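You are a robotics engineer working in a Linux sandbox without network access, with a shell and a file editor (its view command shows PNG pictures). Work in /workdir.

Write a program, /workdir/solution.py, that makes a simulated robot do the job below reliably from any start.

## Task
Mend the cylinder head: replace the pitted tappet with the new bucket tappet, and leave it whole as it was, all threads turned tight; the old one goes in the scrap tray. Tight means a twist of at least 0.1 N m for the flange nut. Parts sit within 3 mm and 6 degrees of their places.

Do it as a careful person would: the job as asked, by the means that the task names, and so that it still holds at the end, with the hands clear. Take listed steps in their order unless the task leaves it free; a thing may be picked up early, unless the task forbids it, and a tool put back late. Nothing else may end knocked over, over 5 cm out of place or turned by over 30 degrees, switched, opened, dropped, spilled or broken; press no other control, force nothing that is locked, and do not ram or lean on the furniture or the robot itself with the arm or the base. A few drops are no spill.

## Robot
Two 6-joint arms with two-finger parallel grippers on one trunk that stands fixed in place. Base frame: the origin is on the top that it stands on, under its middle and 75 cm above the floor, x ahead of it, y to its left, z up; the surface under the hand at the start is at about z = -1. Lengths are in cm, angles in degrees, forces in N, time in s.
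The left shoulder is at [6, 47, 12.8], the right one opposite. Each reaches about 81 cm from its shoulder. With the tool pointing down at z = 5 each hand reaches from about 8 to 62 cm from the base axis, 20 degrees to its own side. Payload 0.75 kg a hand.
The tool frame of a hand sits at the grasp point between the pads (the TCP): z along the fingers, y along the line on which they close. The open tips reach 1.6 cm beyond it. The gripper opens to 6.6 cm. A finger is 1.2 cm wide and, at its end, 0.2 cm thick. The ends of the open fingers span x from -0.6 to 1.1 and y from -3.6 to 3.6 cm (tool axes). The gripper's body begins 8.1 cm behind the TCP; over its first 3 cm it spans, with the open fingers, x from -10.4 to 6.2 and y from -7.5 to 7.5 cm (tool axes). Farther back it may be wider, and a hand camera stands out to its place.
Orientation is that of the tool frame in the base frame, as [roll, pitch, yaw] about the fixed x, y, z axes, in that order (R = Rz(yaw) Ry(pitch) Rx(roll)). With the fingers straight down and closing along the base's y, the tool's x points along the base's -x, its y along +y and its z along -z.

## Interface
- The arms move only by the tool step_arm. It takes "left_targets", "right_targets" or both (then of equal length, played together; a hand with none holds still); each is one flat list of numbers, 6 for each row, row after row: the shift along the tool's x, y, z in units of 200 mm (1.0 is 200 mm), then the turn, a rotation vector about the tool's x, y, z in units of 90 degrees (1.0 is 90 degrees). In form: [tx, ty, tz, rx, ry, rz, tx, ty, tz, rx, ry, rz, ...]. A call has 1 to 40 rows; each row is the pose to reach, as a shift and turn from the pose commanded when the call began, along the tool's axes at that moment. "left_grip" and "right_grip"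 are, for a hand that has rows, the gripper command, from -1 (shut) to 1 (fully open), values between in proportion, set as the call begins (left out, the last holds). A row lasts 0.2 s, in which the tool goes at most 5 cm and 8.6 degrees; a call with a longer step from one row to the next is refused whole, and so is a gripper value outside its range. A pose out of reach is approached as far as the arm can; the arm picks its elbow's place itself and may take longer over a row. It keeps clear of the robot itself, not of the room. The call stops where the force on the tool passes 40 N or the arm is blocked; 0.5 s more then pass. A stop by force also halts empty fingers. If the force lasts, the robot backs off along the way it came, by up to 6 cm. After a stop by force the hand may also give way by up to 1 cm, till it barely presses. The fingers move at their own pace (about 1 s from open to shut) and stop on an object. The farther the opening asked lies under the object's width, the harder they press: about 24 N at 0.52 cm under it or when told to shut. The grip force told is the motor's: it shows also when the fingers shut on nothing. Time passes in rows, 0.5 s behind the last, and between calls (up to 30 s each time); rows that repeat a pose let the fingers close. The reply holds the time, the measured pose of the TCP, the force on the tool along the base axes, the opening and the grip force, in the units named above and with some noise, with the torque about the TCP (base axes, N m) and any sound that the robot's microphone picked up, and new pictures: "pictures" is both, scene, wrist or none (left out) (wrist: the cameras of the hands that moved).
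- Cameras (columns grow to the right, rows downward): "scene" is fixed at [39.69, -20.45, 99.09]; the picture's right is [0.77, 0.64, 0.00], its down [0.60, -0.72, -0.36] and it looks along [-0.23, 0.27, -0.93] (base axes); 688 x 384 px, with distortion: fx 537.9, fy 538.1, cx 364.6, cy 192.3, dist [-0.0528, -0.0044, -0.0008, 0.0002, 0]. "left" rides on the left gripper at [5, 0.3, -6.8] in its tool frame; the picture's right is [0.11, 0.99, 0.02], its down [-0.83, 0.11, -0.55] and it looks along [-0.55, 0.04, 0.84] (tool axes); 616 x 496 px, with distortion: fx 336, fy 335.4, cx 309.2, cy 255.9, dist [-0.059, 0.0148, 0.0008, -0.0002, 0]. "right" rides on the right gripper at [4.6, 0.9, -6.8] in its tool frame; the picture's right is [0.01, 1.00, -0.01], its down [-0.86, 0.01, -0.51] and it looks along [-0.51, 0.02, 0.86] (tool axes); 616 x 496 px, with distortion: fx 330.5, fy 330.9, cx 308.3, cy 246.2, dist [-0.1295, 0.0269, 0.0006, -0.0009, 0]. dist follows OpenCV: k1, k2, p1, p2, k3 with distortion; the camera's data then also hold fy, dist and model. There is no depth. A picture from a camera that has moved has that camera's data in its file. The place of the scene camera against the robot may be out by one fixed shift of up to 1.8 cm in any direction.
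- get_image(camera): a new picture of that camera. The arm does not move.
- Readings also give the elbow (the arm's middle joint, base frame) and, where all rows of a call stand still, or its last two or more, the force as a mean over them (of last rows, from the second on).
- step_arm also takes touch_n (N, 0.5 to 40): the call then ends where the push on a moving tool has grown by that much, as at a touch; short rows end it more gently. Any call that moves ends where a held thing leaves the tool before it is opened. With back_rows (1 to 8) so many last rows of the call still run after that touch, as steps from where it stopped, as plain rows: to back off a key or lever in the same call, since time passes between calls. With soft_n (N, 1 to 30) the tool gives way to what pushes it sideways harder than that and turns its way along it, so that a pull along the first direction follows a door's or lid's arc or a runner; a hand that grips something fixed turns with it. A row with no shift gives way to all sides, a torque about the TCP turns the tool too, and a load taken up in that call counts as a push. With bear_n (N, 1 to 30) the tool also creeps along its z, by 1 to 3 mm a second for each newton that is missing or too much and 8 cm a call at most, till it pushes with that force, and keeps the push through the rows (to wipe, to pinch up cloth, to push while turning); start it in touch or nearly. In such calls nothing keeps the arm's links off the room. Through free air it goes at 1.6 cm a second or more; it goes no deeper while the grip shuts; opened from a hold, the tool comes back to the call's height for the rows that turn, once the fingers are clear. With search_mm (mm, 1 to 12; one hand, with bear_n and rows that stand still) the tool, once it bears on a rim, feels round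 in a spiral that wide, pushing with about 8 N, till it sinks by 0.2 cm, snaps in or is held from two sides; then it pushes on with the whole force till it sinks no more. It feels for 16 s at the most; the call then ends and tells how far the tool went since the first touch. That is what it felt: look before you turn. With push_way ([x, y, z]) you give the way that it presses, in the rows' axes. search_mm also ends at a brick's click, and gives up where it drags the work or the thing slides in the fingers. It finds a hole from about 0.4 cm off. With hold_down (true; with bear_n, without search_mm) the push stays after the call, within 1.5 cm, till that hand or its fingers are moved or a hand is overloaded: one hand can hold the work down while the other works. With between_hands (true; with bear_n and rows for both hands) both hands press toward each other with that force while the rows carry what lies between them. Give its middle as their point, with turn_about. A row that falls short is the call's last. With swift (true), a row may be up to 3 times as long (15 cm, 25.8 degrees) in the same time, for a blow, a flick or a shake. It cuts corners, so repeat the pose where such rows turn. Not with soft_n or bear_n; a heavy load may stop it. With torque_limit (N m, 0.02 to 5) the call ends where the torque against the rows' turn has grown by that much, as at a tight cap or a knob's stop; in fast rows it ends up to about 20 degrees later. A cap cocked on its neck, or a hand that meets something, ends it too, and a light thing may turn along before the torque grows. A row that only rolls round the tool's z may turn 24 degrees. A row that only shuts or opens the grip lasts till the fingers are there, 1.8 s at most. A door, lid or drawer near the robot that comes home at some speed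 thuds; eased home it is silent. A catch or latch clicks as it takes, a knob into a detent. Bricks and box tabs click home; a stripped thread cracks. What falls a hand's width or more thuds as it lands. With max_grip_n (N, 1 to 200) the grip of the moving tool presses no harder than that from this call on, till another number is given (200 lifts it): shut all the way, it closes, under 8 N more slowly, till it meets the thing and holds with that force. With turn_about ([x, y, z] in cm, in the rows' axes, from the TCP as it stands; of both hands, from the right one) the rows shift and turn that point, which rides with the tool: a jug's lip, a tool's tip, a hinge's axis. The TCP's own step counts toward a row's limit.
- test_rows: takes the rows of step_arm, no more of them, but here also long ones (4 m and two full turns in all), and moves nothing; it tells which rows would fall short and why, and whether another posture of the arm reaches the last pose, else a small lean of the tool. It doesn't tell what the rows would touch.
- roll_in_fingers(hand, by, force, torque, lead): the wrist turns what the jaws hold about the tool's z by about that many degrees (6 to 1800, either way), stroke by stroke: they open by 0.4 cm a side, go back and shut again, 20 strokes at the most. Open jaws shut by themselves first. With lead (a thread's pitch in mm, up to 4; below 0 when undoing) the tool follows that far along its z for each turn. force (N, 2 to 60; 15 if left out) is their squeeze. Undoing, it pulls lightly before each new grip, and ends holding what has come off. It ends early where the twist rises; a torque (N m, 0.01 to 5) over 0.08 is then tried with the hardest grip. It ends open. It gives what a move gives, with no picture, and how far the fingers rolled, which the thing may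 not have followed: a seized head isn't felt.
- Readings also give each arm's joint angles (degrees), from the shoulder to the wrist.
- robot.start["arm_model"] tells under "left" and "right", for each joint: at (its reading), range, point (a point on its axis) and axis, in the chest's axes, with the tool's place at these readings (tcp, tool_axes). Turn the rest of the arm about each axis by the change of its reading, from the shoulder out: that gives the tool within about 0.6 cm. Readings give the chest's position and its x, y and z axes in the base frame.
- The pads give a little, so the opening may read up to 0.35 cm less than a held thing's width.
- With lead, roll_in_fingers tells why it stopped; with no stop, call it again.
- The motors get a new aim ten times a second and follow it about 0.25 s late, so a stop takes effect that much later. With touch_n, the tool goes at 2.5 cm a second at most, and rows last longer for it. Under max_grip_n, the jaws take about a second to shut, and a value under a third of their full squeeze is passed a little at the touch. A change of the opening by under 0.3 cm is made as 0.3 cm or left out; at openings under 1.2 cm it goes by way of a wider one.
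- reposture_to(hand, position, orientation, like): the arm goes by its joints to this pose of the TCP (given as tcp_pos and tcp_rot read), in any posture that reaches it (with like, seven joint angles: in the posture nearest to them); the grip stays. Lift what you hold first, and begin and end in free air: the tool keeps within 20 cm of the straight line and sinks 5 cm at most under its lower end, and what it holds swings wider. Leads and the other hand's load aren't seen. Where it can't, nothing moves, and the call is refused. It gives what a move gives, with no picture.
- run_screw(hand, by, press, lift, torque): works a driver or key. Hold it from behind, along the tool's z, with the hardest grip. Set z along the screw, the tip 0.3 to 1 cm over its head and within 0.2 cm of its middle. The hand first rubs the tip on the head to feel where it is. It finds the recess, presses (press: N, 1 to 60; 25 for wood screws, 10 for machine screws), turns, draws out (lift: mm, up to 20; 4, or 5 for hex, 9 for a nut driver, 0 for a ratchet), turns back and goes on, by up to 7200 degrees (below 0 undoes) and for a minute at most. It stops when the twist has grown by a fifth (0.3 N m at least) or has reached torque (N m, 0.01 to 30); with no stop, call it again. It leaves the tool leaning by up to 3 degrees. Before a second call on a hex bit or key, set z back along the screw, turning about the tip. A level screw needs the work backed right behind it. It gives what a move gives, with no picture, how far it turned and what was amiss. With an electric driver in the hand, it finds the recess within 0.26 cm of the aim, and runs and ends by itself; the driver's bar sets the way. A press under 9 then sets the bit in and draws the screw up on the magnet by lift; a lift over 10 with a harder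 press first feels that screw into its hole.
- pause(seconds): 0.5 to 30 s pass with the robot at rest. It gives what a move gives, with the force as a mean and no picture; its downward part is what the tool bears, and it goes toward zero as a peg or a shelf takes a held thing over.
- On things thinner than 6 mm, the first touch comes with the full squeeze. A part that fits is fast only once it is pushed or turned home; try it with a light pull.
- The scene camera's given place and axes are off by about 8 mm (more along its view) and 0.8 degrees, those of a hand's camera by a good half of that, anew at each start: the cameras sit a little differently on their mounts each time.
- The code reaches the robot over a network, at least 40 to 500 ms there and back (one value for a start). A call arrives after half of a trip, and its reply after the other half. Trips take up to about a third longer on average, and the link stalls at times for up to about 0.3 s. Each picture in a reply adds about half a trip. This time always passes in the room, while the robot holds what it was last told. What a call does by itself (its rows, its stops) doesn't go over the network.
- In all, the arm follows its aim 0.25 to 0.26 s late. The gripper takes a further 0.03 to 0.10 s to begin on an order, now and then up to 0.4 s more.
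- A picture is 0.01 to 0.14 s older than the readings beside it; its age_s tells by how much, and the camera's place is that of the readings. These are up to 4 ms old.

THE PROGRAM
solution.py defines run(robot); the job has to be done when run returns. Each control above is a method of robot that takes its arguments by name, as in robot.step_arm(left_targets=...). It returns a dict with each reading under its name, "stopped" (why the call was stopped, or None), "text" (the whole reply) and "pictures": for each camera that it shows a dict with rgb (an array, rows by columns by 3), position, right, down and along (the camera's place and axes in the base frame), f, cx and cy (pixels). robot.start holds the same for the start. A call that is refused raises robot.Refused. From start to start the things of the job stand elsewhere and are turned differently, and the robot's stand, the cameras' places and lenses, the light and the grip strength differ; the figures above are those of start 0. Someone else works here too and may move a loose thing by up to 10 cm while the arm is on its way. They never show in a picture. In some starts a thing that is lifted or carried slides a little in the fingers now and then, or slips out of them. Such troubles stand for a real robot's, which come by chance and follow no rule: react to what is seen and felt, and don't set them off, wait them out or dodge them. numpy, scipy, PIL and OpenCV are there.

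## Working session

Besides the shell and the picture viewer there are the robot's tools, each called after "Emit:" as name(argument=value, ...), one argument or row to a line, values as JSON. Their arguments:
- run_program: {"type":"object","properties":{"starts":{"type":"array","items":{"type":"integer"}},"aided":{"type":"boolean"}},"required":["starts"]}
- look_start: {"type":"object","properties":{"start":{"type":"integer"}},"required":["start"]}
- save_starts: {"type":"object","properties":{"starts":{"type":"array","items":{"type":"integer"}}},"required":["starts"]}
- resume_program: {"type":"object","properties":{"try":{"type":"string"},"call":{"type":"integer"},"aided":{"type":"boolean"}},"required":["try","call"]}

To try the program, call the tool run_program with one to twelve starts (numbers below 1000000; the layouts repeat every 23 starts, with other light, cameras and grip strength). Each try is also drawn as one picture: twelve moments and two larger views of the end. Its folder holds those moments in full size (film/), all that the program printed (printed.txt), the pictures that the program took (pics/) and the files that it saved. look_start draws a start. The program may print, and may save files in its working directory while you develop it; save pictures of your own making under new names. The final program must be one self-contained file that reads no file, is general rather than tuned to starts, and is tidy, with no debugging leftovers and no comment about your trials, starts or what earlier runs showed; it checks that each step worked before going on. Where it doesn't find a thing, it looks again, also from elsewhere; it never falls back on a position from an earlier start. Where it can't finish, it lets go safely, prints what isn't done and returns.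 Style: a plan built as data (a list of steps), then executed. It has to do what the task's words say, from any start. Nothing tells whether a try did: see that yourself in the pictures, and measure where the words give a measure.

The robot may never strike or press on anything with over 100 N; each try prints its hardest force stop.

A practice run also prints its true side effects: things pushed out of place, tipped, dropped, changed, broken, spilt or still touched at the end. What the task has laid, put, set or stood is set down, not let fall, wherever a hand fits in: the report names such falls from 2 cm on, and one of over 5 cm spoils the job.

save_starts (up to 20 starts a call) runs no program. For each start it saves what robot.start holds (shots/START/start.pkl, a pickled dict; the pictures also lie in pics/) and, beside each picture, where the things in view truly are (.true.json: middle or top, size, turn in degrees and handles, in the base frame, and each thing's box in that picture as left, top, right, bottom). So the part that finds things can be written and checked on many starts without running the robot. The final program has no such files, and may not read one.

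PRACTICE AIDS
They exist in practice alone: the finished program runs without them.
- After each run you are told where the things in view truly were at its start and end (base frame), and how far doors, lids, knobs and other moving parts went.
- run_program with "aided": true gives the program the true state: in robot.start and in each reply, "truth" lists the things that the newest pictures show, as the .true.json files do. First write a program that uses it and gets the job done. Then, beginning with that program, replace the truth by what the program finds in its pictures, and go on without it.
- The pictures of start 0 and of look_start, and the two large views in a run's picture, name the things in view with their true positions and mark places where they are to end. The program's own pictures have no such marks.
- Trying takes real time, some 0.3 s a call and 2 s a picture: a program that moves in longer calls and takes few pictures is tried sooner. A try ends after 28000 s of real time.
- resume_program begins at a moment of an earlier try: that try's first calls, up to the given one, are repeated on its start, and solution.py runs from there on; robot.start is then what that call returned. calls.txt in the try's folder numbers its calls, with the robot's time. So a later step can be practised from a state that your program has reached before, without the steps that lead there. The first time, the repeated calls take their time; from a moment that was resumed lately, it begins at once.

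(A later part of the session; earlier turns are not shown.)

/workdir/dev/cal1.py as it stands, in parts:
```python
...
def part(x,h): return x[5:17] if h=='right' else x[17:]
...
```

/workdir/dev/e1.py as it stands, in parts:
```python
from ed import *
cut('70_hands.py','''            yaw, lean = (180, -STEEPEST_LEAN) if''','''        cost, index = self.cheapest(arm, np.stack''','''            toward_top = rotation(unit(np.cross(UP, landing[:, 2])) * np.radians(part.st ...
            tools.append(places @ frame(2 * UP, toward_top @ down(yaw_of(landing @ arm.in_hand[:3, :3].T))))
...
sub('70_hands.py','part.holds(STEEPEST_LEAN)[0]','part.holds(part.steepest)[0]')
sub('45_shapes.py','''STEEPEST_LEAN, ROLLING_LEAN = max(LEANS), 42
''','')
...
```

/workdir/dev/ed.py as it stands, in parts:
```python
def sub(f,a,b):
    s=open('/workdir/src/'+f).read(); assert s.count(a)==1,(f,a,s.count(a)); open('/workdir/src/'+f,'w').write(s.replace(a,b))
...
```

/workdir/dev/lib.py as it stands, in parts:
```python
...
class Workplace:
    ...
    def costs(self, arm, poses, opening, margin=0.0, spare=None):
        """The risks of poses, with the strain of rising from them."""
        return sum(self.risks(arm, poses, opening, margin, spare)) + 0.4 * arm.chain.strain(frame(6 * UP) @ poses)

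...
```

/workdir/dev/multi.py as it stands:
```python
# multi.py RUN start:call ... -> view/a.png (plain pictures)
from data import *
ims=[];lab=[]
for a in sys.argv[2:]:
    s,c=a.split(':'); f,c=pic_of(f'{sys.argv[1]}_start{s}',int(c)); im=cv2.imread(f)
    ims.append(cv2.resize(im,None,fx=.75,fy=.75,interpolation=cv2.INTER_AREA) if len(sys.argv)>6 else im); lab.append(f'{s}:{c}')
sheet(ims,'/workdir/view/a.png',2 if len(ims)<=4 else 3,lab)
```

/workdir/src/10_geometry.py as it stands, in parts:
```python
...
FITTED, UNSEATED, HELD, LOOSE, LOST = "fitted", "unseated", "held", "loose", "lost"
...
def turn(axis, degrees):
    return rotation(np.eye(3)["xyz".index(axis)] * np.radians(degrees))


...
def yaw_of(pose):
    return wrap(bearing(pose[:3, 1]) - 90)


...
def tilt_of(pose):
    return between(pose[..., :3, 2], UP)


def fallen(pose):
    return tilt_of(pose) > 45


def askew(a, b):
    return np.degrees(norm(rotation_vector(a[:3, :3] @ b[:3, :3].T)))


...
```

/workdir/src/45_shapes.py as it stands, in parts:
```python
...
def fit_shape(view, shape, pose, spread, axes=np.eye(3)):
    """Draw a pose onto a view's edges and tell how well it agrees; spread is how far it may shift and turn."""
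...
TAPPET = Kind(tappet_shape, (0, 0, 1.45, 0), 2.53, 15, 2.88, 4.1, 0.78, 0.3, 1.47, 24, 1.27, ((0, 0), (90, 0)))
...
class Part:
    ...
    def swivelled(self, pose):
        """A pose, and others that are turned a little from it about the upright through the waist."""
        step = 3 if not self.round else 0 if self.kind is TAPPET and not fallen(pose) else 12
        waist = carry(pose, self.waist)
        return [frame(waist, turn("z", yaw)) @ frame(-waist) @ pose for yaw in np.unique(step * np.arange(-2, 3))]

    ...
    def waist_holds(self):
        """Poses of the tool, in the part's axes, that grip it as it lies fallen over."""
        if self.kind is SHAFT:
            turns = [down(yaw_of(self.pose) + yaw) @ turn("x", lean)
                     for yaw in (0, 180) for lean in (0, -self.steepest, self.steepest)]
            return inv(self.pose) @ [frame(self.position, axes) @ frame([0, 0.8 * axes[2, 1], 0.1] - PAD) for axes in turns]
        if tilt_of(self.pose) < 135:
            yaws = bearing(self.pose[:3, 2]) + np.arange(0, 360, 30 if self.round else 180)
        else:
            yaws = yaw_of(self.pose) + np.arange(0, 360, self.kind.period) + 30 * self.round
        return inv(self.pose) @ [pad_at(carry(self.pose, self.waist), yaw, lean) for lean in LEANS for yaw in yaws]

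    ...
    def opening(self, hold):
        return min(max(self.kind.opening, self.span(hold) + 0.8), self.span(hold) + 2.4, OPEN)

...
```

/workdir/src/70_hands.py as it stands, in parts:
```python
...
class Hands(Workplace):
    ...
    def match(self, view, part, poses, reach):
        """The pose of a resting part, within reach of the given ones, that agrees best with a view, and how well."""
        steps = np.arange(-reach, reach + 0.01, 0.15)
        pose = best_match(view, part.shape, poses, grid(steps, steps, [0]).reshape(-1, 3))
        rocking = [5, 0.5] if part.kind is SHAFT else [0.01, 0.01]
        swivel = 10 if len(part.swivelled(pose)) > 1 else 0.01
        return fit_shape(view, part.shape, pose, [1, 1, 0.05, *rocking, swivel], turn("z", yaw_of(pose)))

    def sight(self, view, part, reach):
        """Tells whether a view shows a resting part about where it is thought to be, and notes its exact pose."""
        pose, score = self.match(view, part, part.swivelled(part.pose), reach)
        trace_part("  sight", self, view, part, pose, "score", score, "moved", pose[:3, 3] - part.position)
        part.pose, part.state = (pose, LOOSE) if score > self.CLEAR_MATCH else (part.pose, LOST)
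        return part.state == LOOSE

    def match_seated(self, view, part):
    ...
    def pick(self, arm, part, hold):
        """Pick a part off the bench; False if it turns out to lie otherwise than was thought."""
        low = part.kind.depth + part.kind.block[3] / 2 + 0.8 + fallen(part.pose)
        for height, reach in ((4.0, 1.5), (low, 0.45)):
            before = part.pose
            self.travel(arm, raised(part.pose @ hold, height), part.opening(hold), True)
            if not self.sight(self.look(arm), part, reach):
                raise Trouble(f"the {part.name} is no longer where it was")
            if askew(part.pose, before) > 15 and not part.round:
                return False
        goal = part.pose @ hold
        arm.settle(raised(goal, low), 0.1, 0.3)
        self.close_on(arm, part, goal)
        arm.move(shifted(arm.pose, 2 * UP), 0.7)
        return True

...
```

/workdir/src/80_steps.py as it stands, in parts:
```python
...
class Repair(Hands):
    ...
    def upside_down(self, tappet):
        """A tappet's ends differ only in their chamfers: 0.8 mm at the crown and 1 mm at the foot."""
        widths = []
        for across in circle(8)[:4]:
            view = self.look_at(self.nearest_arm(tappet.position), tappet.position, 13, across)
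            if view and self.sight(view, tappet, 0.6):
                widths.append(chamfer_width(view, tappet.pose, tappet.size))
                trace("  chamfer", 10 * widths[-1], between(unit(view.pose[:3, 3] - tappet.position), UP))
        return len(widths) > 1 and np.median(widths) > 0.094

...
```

```bash
cd /workdir && cat > /tmp/e.py <<'EOF'
import sys; sys.path.insert(0,'dev')
from ed import *
sub('10_geometry.py','''def askew(a, b):''','''def on_its_side(pose):
    return 45 < tilt_of(pose) < 135


def askew(a, b):''')
sub('45_shapes.py',"0 if self.kind is TAPPET and not fallen(pose) else 12","0 if self.kind is TAPPET and not on_its_side(pose) else 12")
sub('45_shapes.py',"if tilt_of(self.pose) < 135:","if on_its_side(self.pose):")
f='70_hands.py'
sub(f,'''        return fit_shape(view, part.shape, pose, [1, 1, 0.05, *rocking, swivel], turn("z", yaw_of(pose)))
''','''        pose, score = fit_shape(view, part.shape, pose, [1, 1, 0.05, *rocking, swivel], turn("z", yaw_of(pose)))
        mirrors_bench = part.kind is TAPPET and on_its_side(pose)
        return pose, score + 0.06 * mirrors_bench
''')
sub(f,'''        part.pose, part.state = (pose, LOOSE) if score > self.CLEAR_MATCH else (part.pose, LOST)
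        return part.state == LOOSE
''','''        seen = score > self.CLEAR_MATCH - 0.08 * fallen(pose)
        part.pose, part.state = (pose, LOOSE) if seen else (part.pose, LOST)
        return seen
''')
sub(f,'''            if askew(part.pose, before) > 15 and not part.round:
''','''            cost_before, cost = self.costs(arm, np.array([before, part.pose]) @ hold, part.opening(hold), spare=part)
            if cost > cost_before + 0.3 or askew(part.pose, before) > 15 and not part.round:
''')
sub('80_steps.py','''        return len(widths) > 1 and''','''        widths = [width for width in widths if 0.06 < width < 0.125]
        return len(widths) > 1 and''')
EOF
python3 /tmp/e.py; sh dev/build.sh; cp -r src src_v5; cat dev/ends.py
```

```text
# final true state of the parts per run vs start
import sys,glob,pickle,numpy as np
for r in sys.argv[1:]:
  for d in sorted(glob.glob(f'/workdir/runs/{r}_start*'),key=lambda s:int(s.split('start')[1])):
    L=pickle.load(open(d+'/log.pkl','rb')); S=[t for l in L for t in l[3].get('truth') or [] if t['name']=='camshaft']
    if S: print(d.split('/')[-1],'shaft tilt',S[0]['tilt'],S[-1]['tilt'],np.round(np.subtract(S[-1]['centre'],S[0]['centre']),1),end=' | ')
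  print()
```

Emit:
run_program(
  starts=[69,70,71,72,73,74,75,76,77,78,79,80],
  aided=true,
)

```text
start 69: the program ran to its end; ended at 1735 s after 813 calls; force stops 0; side effects: none; picture: runs/034_start69/film.png
truly, at the start (base frame, cm): bucket tappet middle [13.3, -15.1, 7.9], turned 93.0 degrees; bucket tappet middle [13.1, -11.4, 7.9], turned 93.0 degrees; bucket tappet middle [29.9, 6.3, 0.3], turned 49.0 degrees; bucket tappet middle [12.5, 1.7, 7.9], turned 93.0 degrees; camshaft middle [12.9, -6.4, 10.8], turned 93.0 degrees; cam bearing cap middle [13.0, -9.1, 11.5], turned 93.0 degrees; cam bearing cap middle [12.6, -0.6, 11.5], turned 93.0 degrees; flange nut middle [15.1, -9.0, 13.2], turned -100.0 degrees; flange nut middle [10.9, -9.1, 13.1], turned -119.0 degrees; flange nut middle [14.7, -0.5, 13.0], turned 93.0 degrees; flange nut middle [10.5, -0.7, 13.0], turned 93.0 degrees; pitted tappet middle [12.7, -3.0, 7.9], turned 93.0 degrees; scrap tray top [8.6, 18.5, -0.6], turned 167.0 degrees; camshaft rest middle [24.3, -37.2, 1.1], turned 73.0 degrees; red scrap tray middle [8.6, 18.5, 0.3], turned -13.0 degrees
truly, at the end (base frame, cm): bucket tappet middle [13.3, -15.1, 7.9], turned 93.0 degrees; bucket tappet middle [13.1, -11.4, 7.9], turned 93.0 degrees; bucket tappet middle [12.9, -6.7, 7.9], turned 93.0 degrees; bucket tappet middle [12.7, -3.0, 7.9], turned 148.0 degrees; bucket tappet middle [12.5, 1.7, 7.9], turned 93.0 degrees; bucket tappet middle [12.4, 5.4, 7.9], turned 93.0 degrees; camshaft middle [12.9, -6.3, 10.8], turned 93.0 degrees; cam bearing cap middle [13.0, -9.0, 11.5], turned 93.0 degrees; cam bearing cap middle [12.6, -0.6, 11.5], turned 93.0 degrees; flange nut middle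 [15.1, -9.0, 13.0], turned 145.0 degrees; flange nut middle [10.9, -9.1, 13.0], turned 82.0 degrees; flange nut middle [14.7, -0.5, 13.0], turned -155.0 degrees; flange nut middle [10.5, -0.7, 13.0], turned 81.0 degrees; pitted tappet middle [8.5, 18.5, 0.7], turned 175.0 degrees; scrap tray top [8.6, 18.5, -0.6], turned 167.0 degrees; camshaft rest middle [24.3, -37.2, 1.1], turned 73.0 degrees
The head is mended.

start 70: the program ran to its end; ended at 2011 s after 857 calls; force stops 0; side effects: none; picture: runs/034_start70/film.png
truly, at the start (base frame, cm): bucket tappet middle [16.7, 4.3, 9.0], turned -97.0 degrees; bucket tappet middle [16.3, 0.6, 9.0], turned -97.0 degrees; bucket tappet middle [15.3, -7.9, 9.0], turned -97.0 degrees; bucket tappet middle [16.8, -25.3, 1.2], turned 155.0 degrees; camshaft middle [15.7, -4.5, 12.0], turned -97.0 degrees; cam bearing cap middle [16.0, -1.8, 12.7], turned -97.0 degrees; cam bearing cap middle [15.0, -10.3, 12.7], turned -97.0 degrees; flange nut middle [13.9, -1.5, 14.3], turned 148.0 degrees; flange nut middle [18.1, -2.0, 14.5], turned -166.0 degrees; flange nut middle [12.8, -10.1, 14.3], turned -97.0 degrees; flange nut middle [17.1, -10.6, 14.3], turned -97.0 degrees; pitted tappet middle [14.2, -16.4, 9.0], turned -97.0 degrees; scrap tray top [0.7, -25.6, 0.3], turned 59.0 degrees; camshaft rest middle [7.3, 28.7, 2.1], turned -97.0 degrees; polish bottle middle [30.6, 81.8, 6.0], turned -97.0 degrees; shampoo bottle middle [38.0, 80.9, 6.0], turned -97.0 degrees
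truly, at the end (base frame, cm): bucket tappet middle [16.7, 4.3, 9.0], turned -97.0 degrees; bucket tappet middle [16.3, 0.6, 9.0], turned -97.0 degrees; bucket tappet middle [15.3, -7.9, 9.0], turned -97.0 degrees; camshaft middle [15.7, -4.4, 12.0], turned -97.0 degrees; cam bearing cap middle [16.0, -1.8, 12.7], turned -97.0 degrees; cam bearing cap middle [15.0, -10.3, 12.7], turned -97.0 degrees; flange nut middle [13.9, -1.5, 14.3], turned -11.0 degrees; flange nut middle [18.1, -2.0, 14.3], turned -131.0 degrees; flange nut middle [12.8, -10.1, 14.3], turned -12.0 degrees; flange nut middle [17.1, -10.6, 14.3], turned -14.0 degrees; pitted tappet middle [0.9, -25.5, 1.6], turned 10.0 degrees; scrap tray top [0.7, -25.6, 0.3], turned 59.0 degrees; camshaft rest middle [7.3, 28.7, 2.1], turned -97.0 degrees; red scrap tray middle [0.7, -25.6, 1.1], turned -121.0 degrees; cylinder head leaflet middle [43.6, -2.9, 13.2], turned -95.0 degrees
The head is mended.

start 71: the program ran to its end; ended at 2325 s after 969 calls; force stops 0; side effects: none; picture: runs/034_start71/film.png
truly, at the start (base frame, cm): bucket tappet middle [1.6, -30.1, 0.6], turned -175.0 degrees; bucket tappet middle [15.2, 3.0, 8.0], turned -83.0 degrees; bucket tappet middle [16.1, -5.1, 8.0], turned -83.0 degrees; bucket tappet middle [16.6, -9.7, 8.0], turned -83.0 degrees; camshaft middle [15.7, -1.9, 10.8], turned -83.0 degrees; cam bearing cap middle [15.4, 0.7, 11.5], turned -83.0 degrees; cam bearing cap middle [16.4, -7.4, 11.5], turned -83.0 degrees; flange nut middle [13.4, 0.5, 13.0], turned -83.0 degrees; flange nut middle [17.4, 0.9, 13.0], turned -83.0 degrees; flange nut middle [14.3, -7.7, 13.0], turned 134.0 degrees; flange nut middle [18.4,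 -7.2, 13.2], turned -141.0 degrees; pitted tappet middle [14.7, 6.5, 8.0], turned -83.0 degrees; scrap tray top [21.6, -29.4, -0.2], turned 13.0 degrees; red scrap tray middle [21.6, -29.4, 0.6], turned -167.0 degrees
truly, at the end (base frame, cm): bucket tappet middle [14.8, 6.5, 8.0], turned -164.0 degrees; bucket tappet middle [15.2, 3.0, 8.0], turned -83.0 degrees; bucket tappet middle [15.7, -1.6, 8.0], turned -83.0 degrees; bucket tappet middle [16.1, -5.1, 8.0], turned -83.0 degrees; bucket tappet middle [16.6, -9.7, 8.0], turned -83.0 degrees; bucket tappet middle [17.1, -13.2, 8.0], turned -83.0 degrees; camshaft middle [15.7, -1.9, 10.8], turned -83.0 degrees; cam bearing cap middle [15.4, 0.6, 11.5], turned -83.0 degrees; cam bearing cap middle [16.4, -7.4, 11.5], turned -84.0 degrees; flange nut middle [13.4, 0.5, 13.0], turned 10.0 degrees; flange nut middle [17.4, 0.9, 13.0], turned 8.0 degrees; flange nut middle [14.3, -7.7, 13.0], turned -110.0 degrees; flange nut middle [18.4, -7.2, 13.0], turned -52.0 degrees; pitted tappet middle [21.7, -29.6, 1.0], turned -179.0 degrees; scrap tray top [21.7, -29.3, -0.2], turned 13.0 degrees; red scrap tray middle [21.7, -29.3, 0.6], turned -167.0 degrees
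The head is mended.

start 72: the program ran to its end; ended at 1707 s after 765 calls; force stops 0; side effects: none; picture: runs/034_start72/film.png
truly, at the start (base frame, cm): bucket tappet middle [16.2, 3.9, 8.3], turned -98.0 degrees; bucket tappet middle [15.7, 0.1, 8.3], turned -98.0 degrees; bucket tappet middle [14.6, -8.6, 8.3], turned -98.0 degrees; bucket tappet middle [-8.1, -35.3, 0.3], turned 86.0 degrees; camshaft middle [15.0, -5.2, 11.4], turned -98.0 degrees; cam bearing cap middle [15.4, -2.4, 12.1], turned -98.0 degrees; cam bearing cap middle [14.3, -11.1, 12.1], turned -98.0 degrees; flange nut middle [13.2, -2.1, 13.7], turned 127.0 degrees; flange nut middle [17.6, -2.7, 13.7], turned -98.0 degrees; flange nut middle [12.1, -10.8, 13.7], turned 79.0 degrees; flange nut middle [16.4, -11.4, 13.8], turned -71.0 degrees; pitted tappet middle [13.9, -13.6, 8.3], turned -98.0 degrees; scrap tray top [16.2, -29.4, -0.6], turned -107.0 degrees; red scrap tray middle [16.2, -29.4, 0.2], turned 73.0 degrees; cylinder head leaflet middle [38.4, -3.5, 13.4], turned -96.0 degrees; camshaft rest middle [10.2, 25.1, 1.2], turned -75.0 degrees
truly, at the end (base frame, cm): bucket tappet middle [16.2, 3.9, 8.3], turned -98.0 degrees; bucket tappet middle [15.7, 0.1, 8.3], turned -98.0 degrees; bucket tappet middle [14.6, -8.6, 8.3], turned -98.0 degrees; bucket tappet middle [13.9, -13.5, 8.3], turned -102.0 degrees; camshaft middle [15.1, -5.1, 11.3], turned -98.0 degrees; cam bearing cap middle [15.4, -2.3, 12.1], turned -97.0 degrees; cam bearing cap middle [14.2, -11.1, 12.1], turned -98.0 degrees; flange nut middle [13.2, -2.1, 13.7], turned -105.0 degrees; flange nut middle [17.6, -2.7, 13.7], turned -50.0 degrees; flange nut middle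 [12.1, -10.8, 13.7], turned 15.0 degrees; flange nut middle [16.4, -11.4, 13.7], turned -47.0 degrees; pitted tappet middle [16.1, -29.5, 0.7], turned 20.0 degrees; scrap tray top [16.2, -29.4, -0.6], turned -107.0 degrees; red scrap tray middle [16.2, -29.4, 0.2], turned 73.0 degrees; camshaft rest middle [10.2, 25.1, 1.2], turned -75.0 degrees; cylinder head leaflet middle [38.3, -2.5, 13.4], turned -97.0 degrees
The head is mended.

start 73: the program ran to its end; ended at 1955 s after 847 calls; force stops 0; side effects: none; picture: runs/034_start73/film.png
truly, at the start (base frame, cm): bucket tappet middle [16.8, 4.0, 9.0], turned -87.0 degrees; bucket tappet middle [17.0, 0.3, 9.0], turned -87.0 degrees; bucket tappet middle [17.3, -4.5, 9.0], turned -87.0 degrees; bucket tappet middle [2.1, -27.5, 1.2], turned 150.0 degrees; bucket tappet middle [17.9, -13.1, 9.0], turned -87.0 degrees; bucket tappet middle [18.1, -16.8, 9.0], turned -87.0 degrees; camshaft middle [17.4, -4.8, 11.9], turned -87.0 degrees; cam bearing cap middle [17.2, -2.1, 12.7], turned -87.0 degrees; cam bearing cap middle [17.7, -10.7, 12.7], turned -87.0 degrees; flange nut middle [15.0, -2.2, 14.4], turned 92.0 degrees; flange nut middle [19.3, -2.0, 14.3], turned -143.0 degrees; flange nut middle [15.6, -10.8, 14.4], turned 113.0 degrees; flange nut middle [19.8, -10.5, 14.4], turned -109.0 degrees; pitted tappet middle [17.6, -8.2, 9.0], turned -87.0 degrees; scrap tray top [21.2, -31.4, 0.3], turned 29.0 degrees; red scrap tray middle [21.2, -31.4, 1.2], turned -151.0 degrees
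truly, at the end (base frame, cm): bucket tappet middle [16.8, 4.0, 9.0], turned -87.0 degrees; bucket tappet middle [17.0, 0.3, 9.0], turned -87.0 degrees; bucket tappet middle [17.5, -8.2, 9.0], turned -142.0 degrees; bucket tappet middle [18.1, -16.8, 9.0], turned -87.0 degrees; camshaft middle [17.4, -4.8, 11.9], turned -87.0 degrees; cam bearing cap middle [17.2, -2.1, 12.7], turned -87.0 degrees; cam bearing cap middle [17.7, -10.7, 12.7], turned -87.0 degrees; flange nut middle [15.0, -2.2, 14.2], turned -53.0 degrees; flange nut middle [19.3, -2.0, 14.2], turned -57.0 degrees; flange nut middle [15.6, -10.8, 14.2], turned -56.0 degrees; flange nut middle [19.8, -10.5, 14.2], turned -54.0 degrees; pitted tappet middle [21.1, -31.2, 1.6], turned 159.0 degrees; scrap tray top [21.3, -31.2, 0.3], turned 29.0 degrees; red scrap tray middle [21.3, -31.2, 1.2], turned -151.0 degrees; camshaft rest middle [3.9, 23.9, 1.9], turned -108.0 degrees; cylinder head leaflet middle [44.7, -15.8, 12.4], turned -103.0 degrees
The head is mended.

start 74: the program ran to its end; ended at 1894 s after 777 calls; force stops 0; side effects: none; picture: runs/034_start74/film.png
truly, at the start (base frame, cm): bucket tappet middle [14.9, 6.4, 8.6], turned -87.0 degrees; bucket tappet middle [15.1, 2.7, 8.6], turned -87.0 degrees; bucket tappet middle [15.6, -5.9, 8.6], turned -87.0 degrees; bucket tappet middle [5.4, -27.7, 0.8], turned -157.0 degrees; bucket tappet middle [16.1, -14.4, 8.6], turned -87.0 degrees; camshaft middle [15.4, -2.5, 11.5], turned -87.0 degrees; cam bearing cap middle [15.3, 0.3, 12.2], turned -87.0 degrees; cam bearing cap middle [15.8, -8.3, 12.2], turned -87.0 degrees; flange nut middle [13.1, 0.1, 13.8], turned -126.0 degrees; flange nut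 middle [17.4, 0.4, 13.7], turned -87.0 degrees; flange nut middle [13.6, -8.4, 13.8], turned 18.0 degrees; flange nut middle [17.9, -8.2, 13.9], turned 76.0 degrees; pitted tappet middle [15.9, -10.7, 8.6], turned -87.0 degrees; scrap tray top [17.6, -30.4, -0.1], turned 90.0 degrees; red scrap tray middle [17.6, -30.4, 0.7], turned -90.0 degrees; cylinder head leaflet middle [41.0, -4.2, 11.9], turned -83.0 degrees
truly, at the end (base frame, cm): bucket tappet middle [14.9, 6.4, 8.6], turned -87.0 degrees; bucket tappet middle [15.1, 2.7, 8.6], turned -87.0 degrees; bucket tappet middle [15.4, -2.2, 8.6], turned -87.0 degrees; bucket tappet middle [15.6, -5.9, 8.6], turned -87.0 degrees; bucket tappet middle [15.9, -10.7, 8.6], turned -30.0 degrees; bucket tappet middle [16.1, -14.4, 8.6], turned -87.0 degrees; camshaft middle [15.4, -2.4, 11.5], turned -87.0 degrees; cam bearing cap middle [15.3, 0.2, 12.2], turned -87.0 degrees; cam bearing cap middle [15.8, -8.2, 12.2], turned -87.0 degrees; flange nut middle [13.1, 0.1, 13.7], turned -169.0 degrees; flange nut middle [17.4, 0.4, 13.7], turned 69.0 degrees; flange nut middle [13.6, -8.4, 13.7], turned 70.0 degrees; flange nut middle [17.9, -8.2, 13.7], turned 64.0 degrees; pitted tappet middle [17.6, -30.3, 1.2], turned 9.0 degrees; scrap tray top [17.6, -30.4, -0.1], turned 90.0 degrees; red scrap tray middle [17.6, -30.4, 0.7], turned -90.0 degrees
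The head is mended.

start 75: the program ran to its end; ended at 2133 s after 867 calls; force stops 0; side effects: none; picture: runs/034_start75/film.png
truly, at the start (base frame, cm): 
truly, at the end (base frame, cm): 
The head is mended.

start 76: the program ran to its end; ended at 2038 s after 817 calls; force stops 0; side effects: none; picture: runs/034_start76/film.png
truly, at the start (base frame, cm): bucket tappet middle [15.2, -11.5, 8.2], turned 98.0 degrees; bucket tappet middle [14.7, -8.0, 8.2], turned 98.0 degrees; bucket tappet middle [13.6, 0.1, 8.2], turned 98.0 degrees; bucket tappet middle [27.9, -1.0, 0.8], turned -153.0 degrees; camshaft middle [14.0, -3.1, 11.0], turned 98.0 degrees; cam bearing cap middle [14.4, -5.7, 11.7], turned 98.0 degrees; cam bearing cap middle [13.3, 2.4, 11.7], turned 98.0 degrees; flange nut middle [16.4, -5.4, 13.3], turned -180.0 degrees; flange nut middle [12.4, -6.0, 13.2], turned 98.0 degrees; flange nut middle [15.3, 2.7, 13.2], turned 98.0 degrees; flange nut middle [11.2, 2.2, 13.3], turned 16.0 degrees; pitted tappet middle [12.9, 4.7, 8.2], turned 98.0 degrees; scrap tray top [8.5, 24.7, -0.1], turned 86.0 degrees; red scrap tray middle [8.5, 24.7, 0.8], turned -94.0 degrees; camshaft rest middle [34.1, -34.0, 1.6], turned 99.0 degrees
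truly, at the end (base frame, cm): bucket tappet middle [15.2, -11.5, 8.2], turned 98.0 degrees; bucket tappet middle [14.7, -8.0, 8.2], turned 98.0 degrees; bucket tappet middle [13.6, 0.1, 8.2], turned 98.0 degrees; bucket tappet middle [12.9, 4.7, 8.2], turned 178.0 degrees; camshaft middle [14.0, -3.1, 11.0], turned 98.0 degrees; cam bearing cap middle [14.4, -5.6, 11.7], turned 98.0 degrees; cam bearing cap middle [13.3, 2.5, 11.7], turned 98.0 degrees; flange nut middle [16.4, -5.4, 13.2], turned 126.0 degrees; flange nut middle [12.4, -6.0, 13.2], turned -177.0 degrees; flange nut middle [15.3, 2.7, 13.2], turned -171.0 degrees; flange nut middle [11.2, 2.2, 13.2], turned 126.0 degrees; pitted tappet middle [8.4, 24.3, 1.2], turned 116.0 degrees; scrap tray top [8.5, 24.5, -0.1], turned 86.0 degrees; camshaft rest middle [34.1, -34.0, 1.6], turned 99.0 degrees; red scrap tray middle [8.5, 24.5, 0.8], turned -94.0 degrees
The head is mended.

start 77: the program ran to its end; ended at 234 s after 88 calls; force stops 0; side effects: none; picture: runs/034_start77/film.png
truly, at the start (base frame, cm): bucket tappet middle [15.2, -14.2, 9.0], turned 85.0 degrees; bucket tappet middle [15.5, -10.5, 9.0], turned 85.0 degrees; bucket tappet middle [15.9, -5.5, 9.0], turned 85.0 degrees; bucket tappet middle [16.2, -1.7, 9.0], turned 85.0 degrees; bucket tappet middle [24.2, -2.1, 1.1], turned 38.0 degrees; bucket tappet middle [16.9, 7.0, 9.0], turned 85.0 degrees; camshaft middle [15.9, -5.2, 12.0], turned 85.0 degrees; cam bearing cap middle [15.7, -8.0, 12.8], turned 85.0 degrees; cam bearing cap middle [16.4, 0.7, 12.8], turned 85.0 degrees; flange nut middle [17.9, -8.2, 14.3], turned 85.0 degrees; flange nut middle [13.5, -7.8, 14.3], turned 85.0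 degrees; flange nut middle [18.6, 0.6, 14.5], turned -55.0 degrees; flange nut middle [14.2, 0.9, 14.4], turned -37.0 degrees; pitted tappet middle [16.6, 3.2, 9.0], turned 85.0 degrees; scrap tray top [28.7, 19.0, 0.2], turned 22.0 degrees; red scrap tray middle [28.7, 19.0, 1.0], turned -158.0 degrees
truly, at the end (base frame, cm): bucket tappet middle [15.2, -14.2, 9.0], turned 85.0 degrees; bucket tappet middle [15.5, -10.5, 9.0], turned 85.0 degrees; bucket tappet middle [15.9, -5.5, 9.0], turned 85.0 degrees; bucket tappet middle [16.2, -1.7, 9.0], turned 85.0 degrees; bucket tappet middle [24.2, -2.1, 1.1], turned 38.0 degrees; bucket tappet middle [16.9, 7.0, 9.0], turned 85.0 degrees; camshaft middle [15.9, -5.2, 12.0], turned 85.0 degrees; cam bearing cap middle [15.7, -8.0, 12.8], turned 85.0 degrees; cam bearing cap middle [16.4, 0.7, 12.8], turned 85.0 degrees; flange nut middle [17.9, -8.2, 14.3], turned 85.0 degrees; flange nut middle [13.5, -7.8, 14.3], turned 85.0 degrees; flange nut middle [18.6, 0.6, 14.5], turned -55.0 degrees; flange nut middle [14.2, 0.9, 14.4], turned -37.0 degrees; pitted tappet middle [16.6, 3.2, 9.0], turned 85.0 degrees; scrap tray top [28.7, 19.0, 0.2], turned 22.0 degrees; red scrap tray middle [28.7, 19.0, 1.0], turned -158.0 degrees
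Not done: look over the bench (the cylinder head was not found); find the new tappet; slacken the first nut a little; slacken the second nut a little; slacken the third nut a little; slacken the fourth nut a little; slacken the first nut a little; slacken the second nut a little; slacken the third nut a little; slacken the fourth nut a little; take the first nut off and lay it aside; take the second nut off and lay it aside; take the third nut off and lay it aside; take the fourth nut off and lay it aside; take the first bearing cap off and lay it aside; take the second bearing cap off and lay it aside; take the camshaft off and lay it aside; see that the first nut lies aside; see that the second nut lies aside; see that the third nut lies aside; see that the fourth nut lies aside; see that the first bearing cap lies aside; see that the second bearing cap lies aside; find the pitted tappet; draw the pitted tappet out of its seat; put the pitted tappet in the scrap tray; fit the new tappet in place of the pitted tappet; put the camshaft back; put the first bearing cap back; put the second bearing cap back; screw the first nut on; screw the second nut on; screw the third nut on; screw the fourth nut on; turn the first nut tight; turn the second nut tight; turn the third nut tight; turn the fourth nut tight.

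start 78: the program ran to its end; ended at 1909 s after 868 calls; force stops 0; side effects: none; picture: runs/034_start78/film.png
truly, at the start (base frame, cm): bucket tappet middle [14.1, 5.8, 8.5], turned -84.0 degrees; bucket tappet middle [14.4, 2.2, 8.5], turned -84.0 degrees; bucket tappet middle [6.4, -29.6, 0.9], turned 144.0 degrees; bucket tappet middle [15.3, -6.2, 8.5], turned -84.0 degrees; bucket tappet middle [15.8, -11.0, 8.5], turned -84.0 degrees; camshaft middle [15.0, -2.9, 11.4], turned -84.0 degrees; cam bearing cap middle [14.7, -0.2, 12.2], turned -84.0 degrees; cam bearing cap middle [15.6, -8.6, 12.2], turned -84.0 degrees; flange nut middle [12.6, -0.4, 13.9], turned -144.0 degrees; flange nut middle [16.8, 0.0, 13.9], turned -126.0 degrees; flange nut middle [13.5, -8.8, 13.9], turned -80.0 degrees; flange nut middle [17.7, -8.4, 13.8], turned 100.0 degrees; scrap tray top [21.2, -29.4, 0.0], turned -148.0 degrees; red scrap tray middle [21.2, -29.4, 0.8], turned 32.0 degrees; cylinder head leaflet middle [42.9, 3.4, 13.9], turned -76.0 degrees
truly, at the end (base frame, cm): bucket tappet middle [14.1, 5.8, 8.6], turned -84.0 degrees; bucket tappet middle [14.4, 2.2, 8.5], turned -84.0 degrees; bucket tappet middle [15.3, -6.2, 8.5], turned -84.0 degrees; bucket tappet middle [15.8, -11.0, 8.5], turned -84.0 degrees; camshaft middle [15.0, -2.8, 11.4], turned -84.0 degrees; cam bearing cap middle [14.7, -0.2, 12.2], turned -83.0 degrees; cam bearing cap middle [15.6, -8.5, 12.2], turned -84.0 degrees; flange nut middle [12.6, -0.4, 13.6], turned 15.0 degrees; flange nut middle [16.8, 0.0, 13.6], turned 13.0 degrees; flange nut middle [13.5, -8.8, 13.6], turned -45.0 degrees; flange nut middle [17.7, -8.4, 13.6], turned 13.0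 degrees; pitted tappet middle [21.5, -29.4, 1.3], turned -170.0 degrees; scrap tray top [21.3, -29.4, 0.0], turned -148.0 degrees; red scrap tray middle [21.3, -29.4, 0.8], turned 32.0 degrees; camshaft rest middle [-2.4, 26.1, 1.7], turned -76.0 degrees; cylinder head leaflet middle [42.9, 3.4, 13.9], turned -76.0 degrees
The head is mended.

start 79: the program ran to its end; ended at 1736 s after 799 calls; force stops 0; side effects: none; picture: runs/034_start79/film.png
truly, at the start (base frame, cm): bucket tappet middle [5.8, -20.1, 0.8], turned 156.0 degrees; bucket tappet middle [14.5, 0.2, 8.5], turned -87.0 degrees; bucket tappet middle [14.9, -8.3, 8.5], turned -87.0 degrees; bucket tappet middle [15.2, -13.1, 8.5], turned -87.0 degrees; camshaft middle [14.7, -5.0, 11.4], turned -87.0 degrees; cam bearing cap middle [14.6, -2.3, 12.2], turned -87.0 degrees; cam bearing cap middle [15.0, -10.7, 12.2], turned -87.0 degrees; flange nut middle [12.5, -2.4, 13.7], turned -87.0 degrees; flange nut middle [16.7, -2.1, 13.7], turned 15.0 degrees; flange nut middle [12.9, -10.8, 13.9], turned -125.0 degrees; flange nut middle [17.2, -10.6, 13.9], turned -130.0 degrees; pitted tappet middle [14.3, 3.8, 8.5], turned -87.0 degrees; scrap tray top [17.6, -28.3, -0.1], turned 39.0 degrees; cylinder head leaflet middle [44.1, -13.9, 13.5], turned -95.0 degrees; red scrap tray middle [17.6, -28.3, 0.7], turned -141.0 degrees
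truly, at the end (base frame, cm): 
The head is mended.

start 80: the program ran to its end; ended at 1790 s after 815 calls; force stops 0; side effects: none; picture: runs/034_start80/film.png
truly, at the start (base frame, cm): 
truly, at the end (base frame, cm): 
The head is mended.
```

```bash
cd /workdir; sh dev/sum.sh 034; python3 dev/ends.py 034; cat src/40_head.py; cd dev; python3 multi.py 034 77:6 77:7 77:8 77:9 77:10 77:11
```

```text
== 034_start69 [813] END cpu 86.04
 1 [425] searched [-0.01 0.08 0.11] stopped in row 2 (left hand): it sank and bears again, or is held from two sides; the c
== 034_start70 [857] END cpu 119.24
== 034_start71 [969] END cpu 83.66
 1 [323] TROUBLE the fingers came off the third nut
 1 [476] TROUBLE the new tappet has turned in the fingers
 1 [477] SHORT [-0.07 -0.08 1.56] None
== 034_start72 [765] END cpu 111.77
 1 [409] TROUBLE the first bearing cap is no longer where it was
== 034_start73 [847] END cpu 163.29
 1 [409] TROUBLE the camshaft slipped out of the fingers
== 034_start74 [777] END cpu 98.28
 1 [377] searched [-0.01 0.12 -0.17] stopped in row 2 (right hand): it sank and bears again, or is held from two sides; the
 1 [441] TROUBLE the first nut is no longer where it was
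 1 [572] TROUBLE the third nut slipped out of the fingers
 2 [755] TROUBLE the fourth nut still turns
== 034_start75 [867] END cpu 76.77
== 034_start76 [817] END cpu 74.73
 1 [394] searched [-0. 0.24 0.74] stopped in row 2 (left hand): it sank and bears again, or is held from two sides; the com
== 034_start77 [88] END cpu 4.24
 8 [11] TROUBLE the cylinder head was not found
== 034_start78 [868] END cpu 78.54
 1 [443] searched [-0.04 0.29 -0.14] stopped in row 2 (right hand): it sank and bears again, or is held from two sides; the
== 034_start79 [799] END cpu 96.73
== 034_start80 [815] END cpu 76.51
 1 [403] searched [0.05 0.14 0.52] stopped in row 2 (left hand): it sank and bears again, or is held from two sides; the co
034_start69 shaft tilt 0 1 [0.  0.1 0. ] | 034_start70 shaft tilt 0 4 [0.  0.1 0. ] | 034_start71 shaft tilt 0 4 [0. 0. 0.] | 034_start72 shaft tilt 0 4 [ 0.1  0.1 -0.1] | 034_start73 shaft tilt 0 2 [0. 0. 0.] | 034_start74 shaft tilt 0 2 [0.  0.1 0. ] | 034_start75 shaft tilt 0 1 [0. 0. 0.] | 034_start76 shaft tilt 0 0 [0. 0. 0.] | 034_start77 shaft tilt 0 0 [0. 0. 0.] | 034_start78 shaft tilt 0 1 [0.  0.1 0. ] | 034_start79 shaft tilt 0 1 [0.  0.1 0. ] | 034_start80 shaft tilt 0 0 [0.  0.1 0. ] | 
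# ---------------------------------------------------------------------------------------------------- the head

# The head's proportions: origin in the middle of its deck, x along the camshaft. Its size is measured anew.
HOLES = grid([-11.9, -5.853, 5.853, 11.9], [-4.194, 4.194], [0]).reshape(-1, 3)
HOLE_RADIUS = 0.535
DECK_HEIGHT = 9.19
RIM = np.array([13.88, 6.05, 0.82])
SEATS = [-10.435, -6.733, -1.854, 1.854, 6.733, 10.435]
BEARINGS = [-4.29, 4.29]
FLANGE = np.array([-14.52, 0, 0])
STUD_SPAN, STUD_TOP = 2.14, 5.31
TAPPET_TOP, AXIS_HEIGHT, CAP_TOP, NUT_TOP = 1.06, 2.575, 4.41, 5.63


class Head:
    """Where the cylinder head stands and how large it is."""

    def __init__(self, position, yaw, size=1.0):
        self.position, self.yaw, self.size = np.array(position, float), yaw, size
        self.axes = turn("z", yaw)

    def at(self, *point):
        return self.position + self.size * np.asarray(point if len(point) > 1 else point[0], float) @ self.axes.T

    def local(self, points):
        return (np.asarray(points) - self.position) @ self.axes / self.size

    @property
    def bench(self):
        return self.position[2] - DECK_HEIGHT * self.size

    def covers(self, points, margin=0.0):
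        return (np.abs(self.local(points))[..., :2] < RIM[:2] + margin).all(axis=-1)

    def hides(self, points, eye):
        """Whether the head's body stands between points and an eye."""
        start = self.local(points)
        way = self.local(eye) - start + 1e-9
        parts = np.sort([([*-RIM[:2], -DECK_HEIGHT - 1] - start) / way, ([*RIM[:2], -0.1] - start) / way], axis=0)
        return np.maximum(parts[0].max(axis=-1), 0) < parts[1].min(axis=-1)


def spot_head(view, deck):
    """The head as its pattern of holes shows it, or None."""
    pixels = dark_discs(view, deck, HOLE_RADIUS)
    if len(pixels) < 5:
        return None
    spots, model = view.on_level(pixels[:14], deck) @ [1, 1j, 0], HOLES @ [1, 1j, 0]
    guesses = []
    for (a, b), (i, j) in product(combinations(spots, 2), permutations(model, 2)):
        gain = (a - b) / (i - j)
        if abs(abs(gain) - 1) < 0.22 and gain.imag >= 0:
            gaps = np.abs((a + gain * (model - i))[:, None] - spots).min(axis=1)
            guesses.append((np.maximum(0, 1 - gaps ** 2).sum(), a - gain * i, gain))
    score, origin, gain = max(guesses, key=lambda guess: guess[0], default=(0, 0, 0))
    return Head([origin.real, origin.imag, deck], np.degrees(np.angle(gain)), abs(gain)) if score > 4.2 else None


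def match_holes(view, head, slack):
    """Which holes the view shows, and their pixels; slack is how far the camera's pose may be out."""
    pixels = dark_discs(view, head.position[2], HOLE_RADIUS * head.size)
    if not len(pixels):
        return np.zeros(0, int), pixels
    offsets = view.on_level(pixels, head.position[2]) - head.at(HOLES)[:, None]
    shifts = [shift for shift in offsets.reshape(-1, 3) if norm(shift) < slack] or [np.zeros(3)]
    gaps = max((norm(offsets - shift, axis=2) for shift in shifts),
               key=lambda gaps: np.maximum(0, 0.5 * slack - gaps.min(axis=1)).sum())
    holes = np.nonzero(gaps.min(axis=1) < 0.5 * slack)[0]
    return holes, pixels[gaps.argmin(axis=1)[holes]]


def fit_fingers(arm, views):
    """Find the open fingertips in the mean of several views; gives their residuals for a camera mount."""
    picture = {"rgb": np.mean([view.colour for view in views], axis=0), "f": views[0].focal[0],
               "fy": views[0].focal[1], "cx": views[0].centre[0], "cy": views[0].centre[1], "dist": views[0].lens,
               **dict(zip(("right", "down", "along", "position"), arm.told_eye[:3].T))}
    view = View(picture)
    points, tangents = finger_edges(views[0].opening)
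    normals = view.outline(points, tangents)[1]
    across, deep = np.arange(-1.5, 1.51, 0.1), np.arange(-1.8, 1.81, 0.2)
    shifts = grid(across, across, deep).reshape(-1, 3)
    trial = view.project(points - (shifts @ view.pose[:3, :3].T)[:, None])
    soft = np.log(cv2.GaussianBlur(view.grey, (0, 0), 1.5) + 10)
    contrast = (view.sample(trial + 3 * normals, soft) - view.sample(trial - 3 * normals, soft)).mean(axis=1)
    mount = np.r_[shifts[contrast.argmax()], np.zeros(3)]

    def residuals(values):
        return ((view.project(points, view.pose @ nudge(values)) - edge) * normals).sum(axis=1)[strength > 4] / 0.4

    for reach in (5, 2):
        pixels, normals = view.outline(points, tangents, view.pose @ nudge(mount))
        edge, strength = view.edges(pixels, normals, reach, 1)
        mount = adjust(residuals, Calibration.MOUNT_SPREAD, mount)
    if np.sum(np.abs(residuals(mount)) < 2) < 0.7 * len(points):
        raise Trouble(f"the {arm.side} camera does not show its fingertips")
    return mount, residuals


class Calibration:
    """Fits the head, the arms' joint offsets and the cameras' mounts to all sightings of holes and fingers."""
    MOUNT_SPREAD = [0.4, 0.4, 0.6, 0.4, 0.4, 0.4]
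    JOINT_SPREAD = [1.5, 0.6, 0.6, 3.0, 2.0, 3.0]

    def __init__(self, head):
        self.first = head
        self.values = np.zeros(5)
        self.arms, self.fingers, self.sightings = [], [], []

    def add_arm(self, arm, views):
        mount, residuals = fit_fingers(arm, views)
        self.arms.append(arm)
        self.fingers.append(residuals)
        self.values = np.r_[self.values, np.zeros(6), mount]
        arm.eye = arm.told_eye @ nudge(mount)

    def head(self, values):
        return Head(self.first.position + values[:3], self.first.yaw + values[3], 1 + values[4])

    def residuals(self, values):
        holes = self.head(values).at(HOLES)
        own = values[5:].reshape(-1, 2, 6)
        errors = [fingers(mount) for fingers, (_, mount) in zip(self.fingers, own)]
        for view, seen, pixels in self.sightings:
            bias, mount = own[self.arms.index(view.arm)]
            pose = view.arm.chain.pose(view.joints + np.radians(bias)) @ view.arm.told_eye @ nudge(mount)
            errors.append((view.project(holes[seen], pose) - pixels).ravel() / 0.4)
        return np.concatenate(errors)

    def solve(self):
        spread = [5, 5, 2, 10, 0.03] + (self.JOINT_SPREAD + self.MOUNT_SPREAD) * len(self.arms)
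        self.values = adjust(self.residuals, spread, self.values)
        for arm, (bias, mount) in zip(self.arms, self.values[5:].reshape(-1, 2, 6)):
            arm.bias, arm.eye, arm.fix = np.radians(bias), arm.told_eye @ nudge(mount), np.eye(4)
        return self.head(self.values)
```

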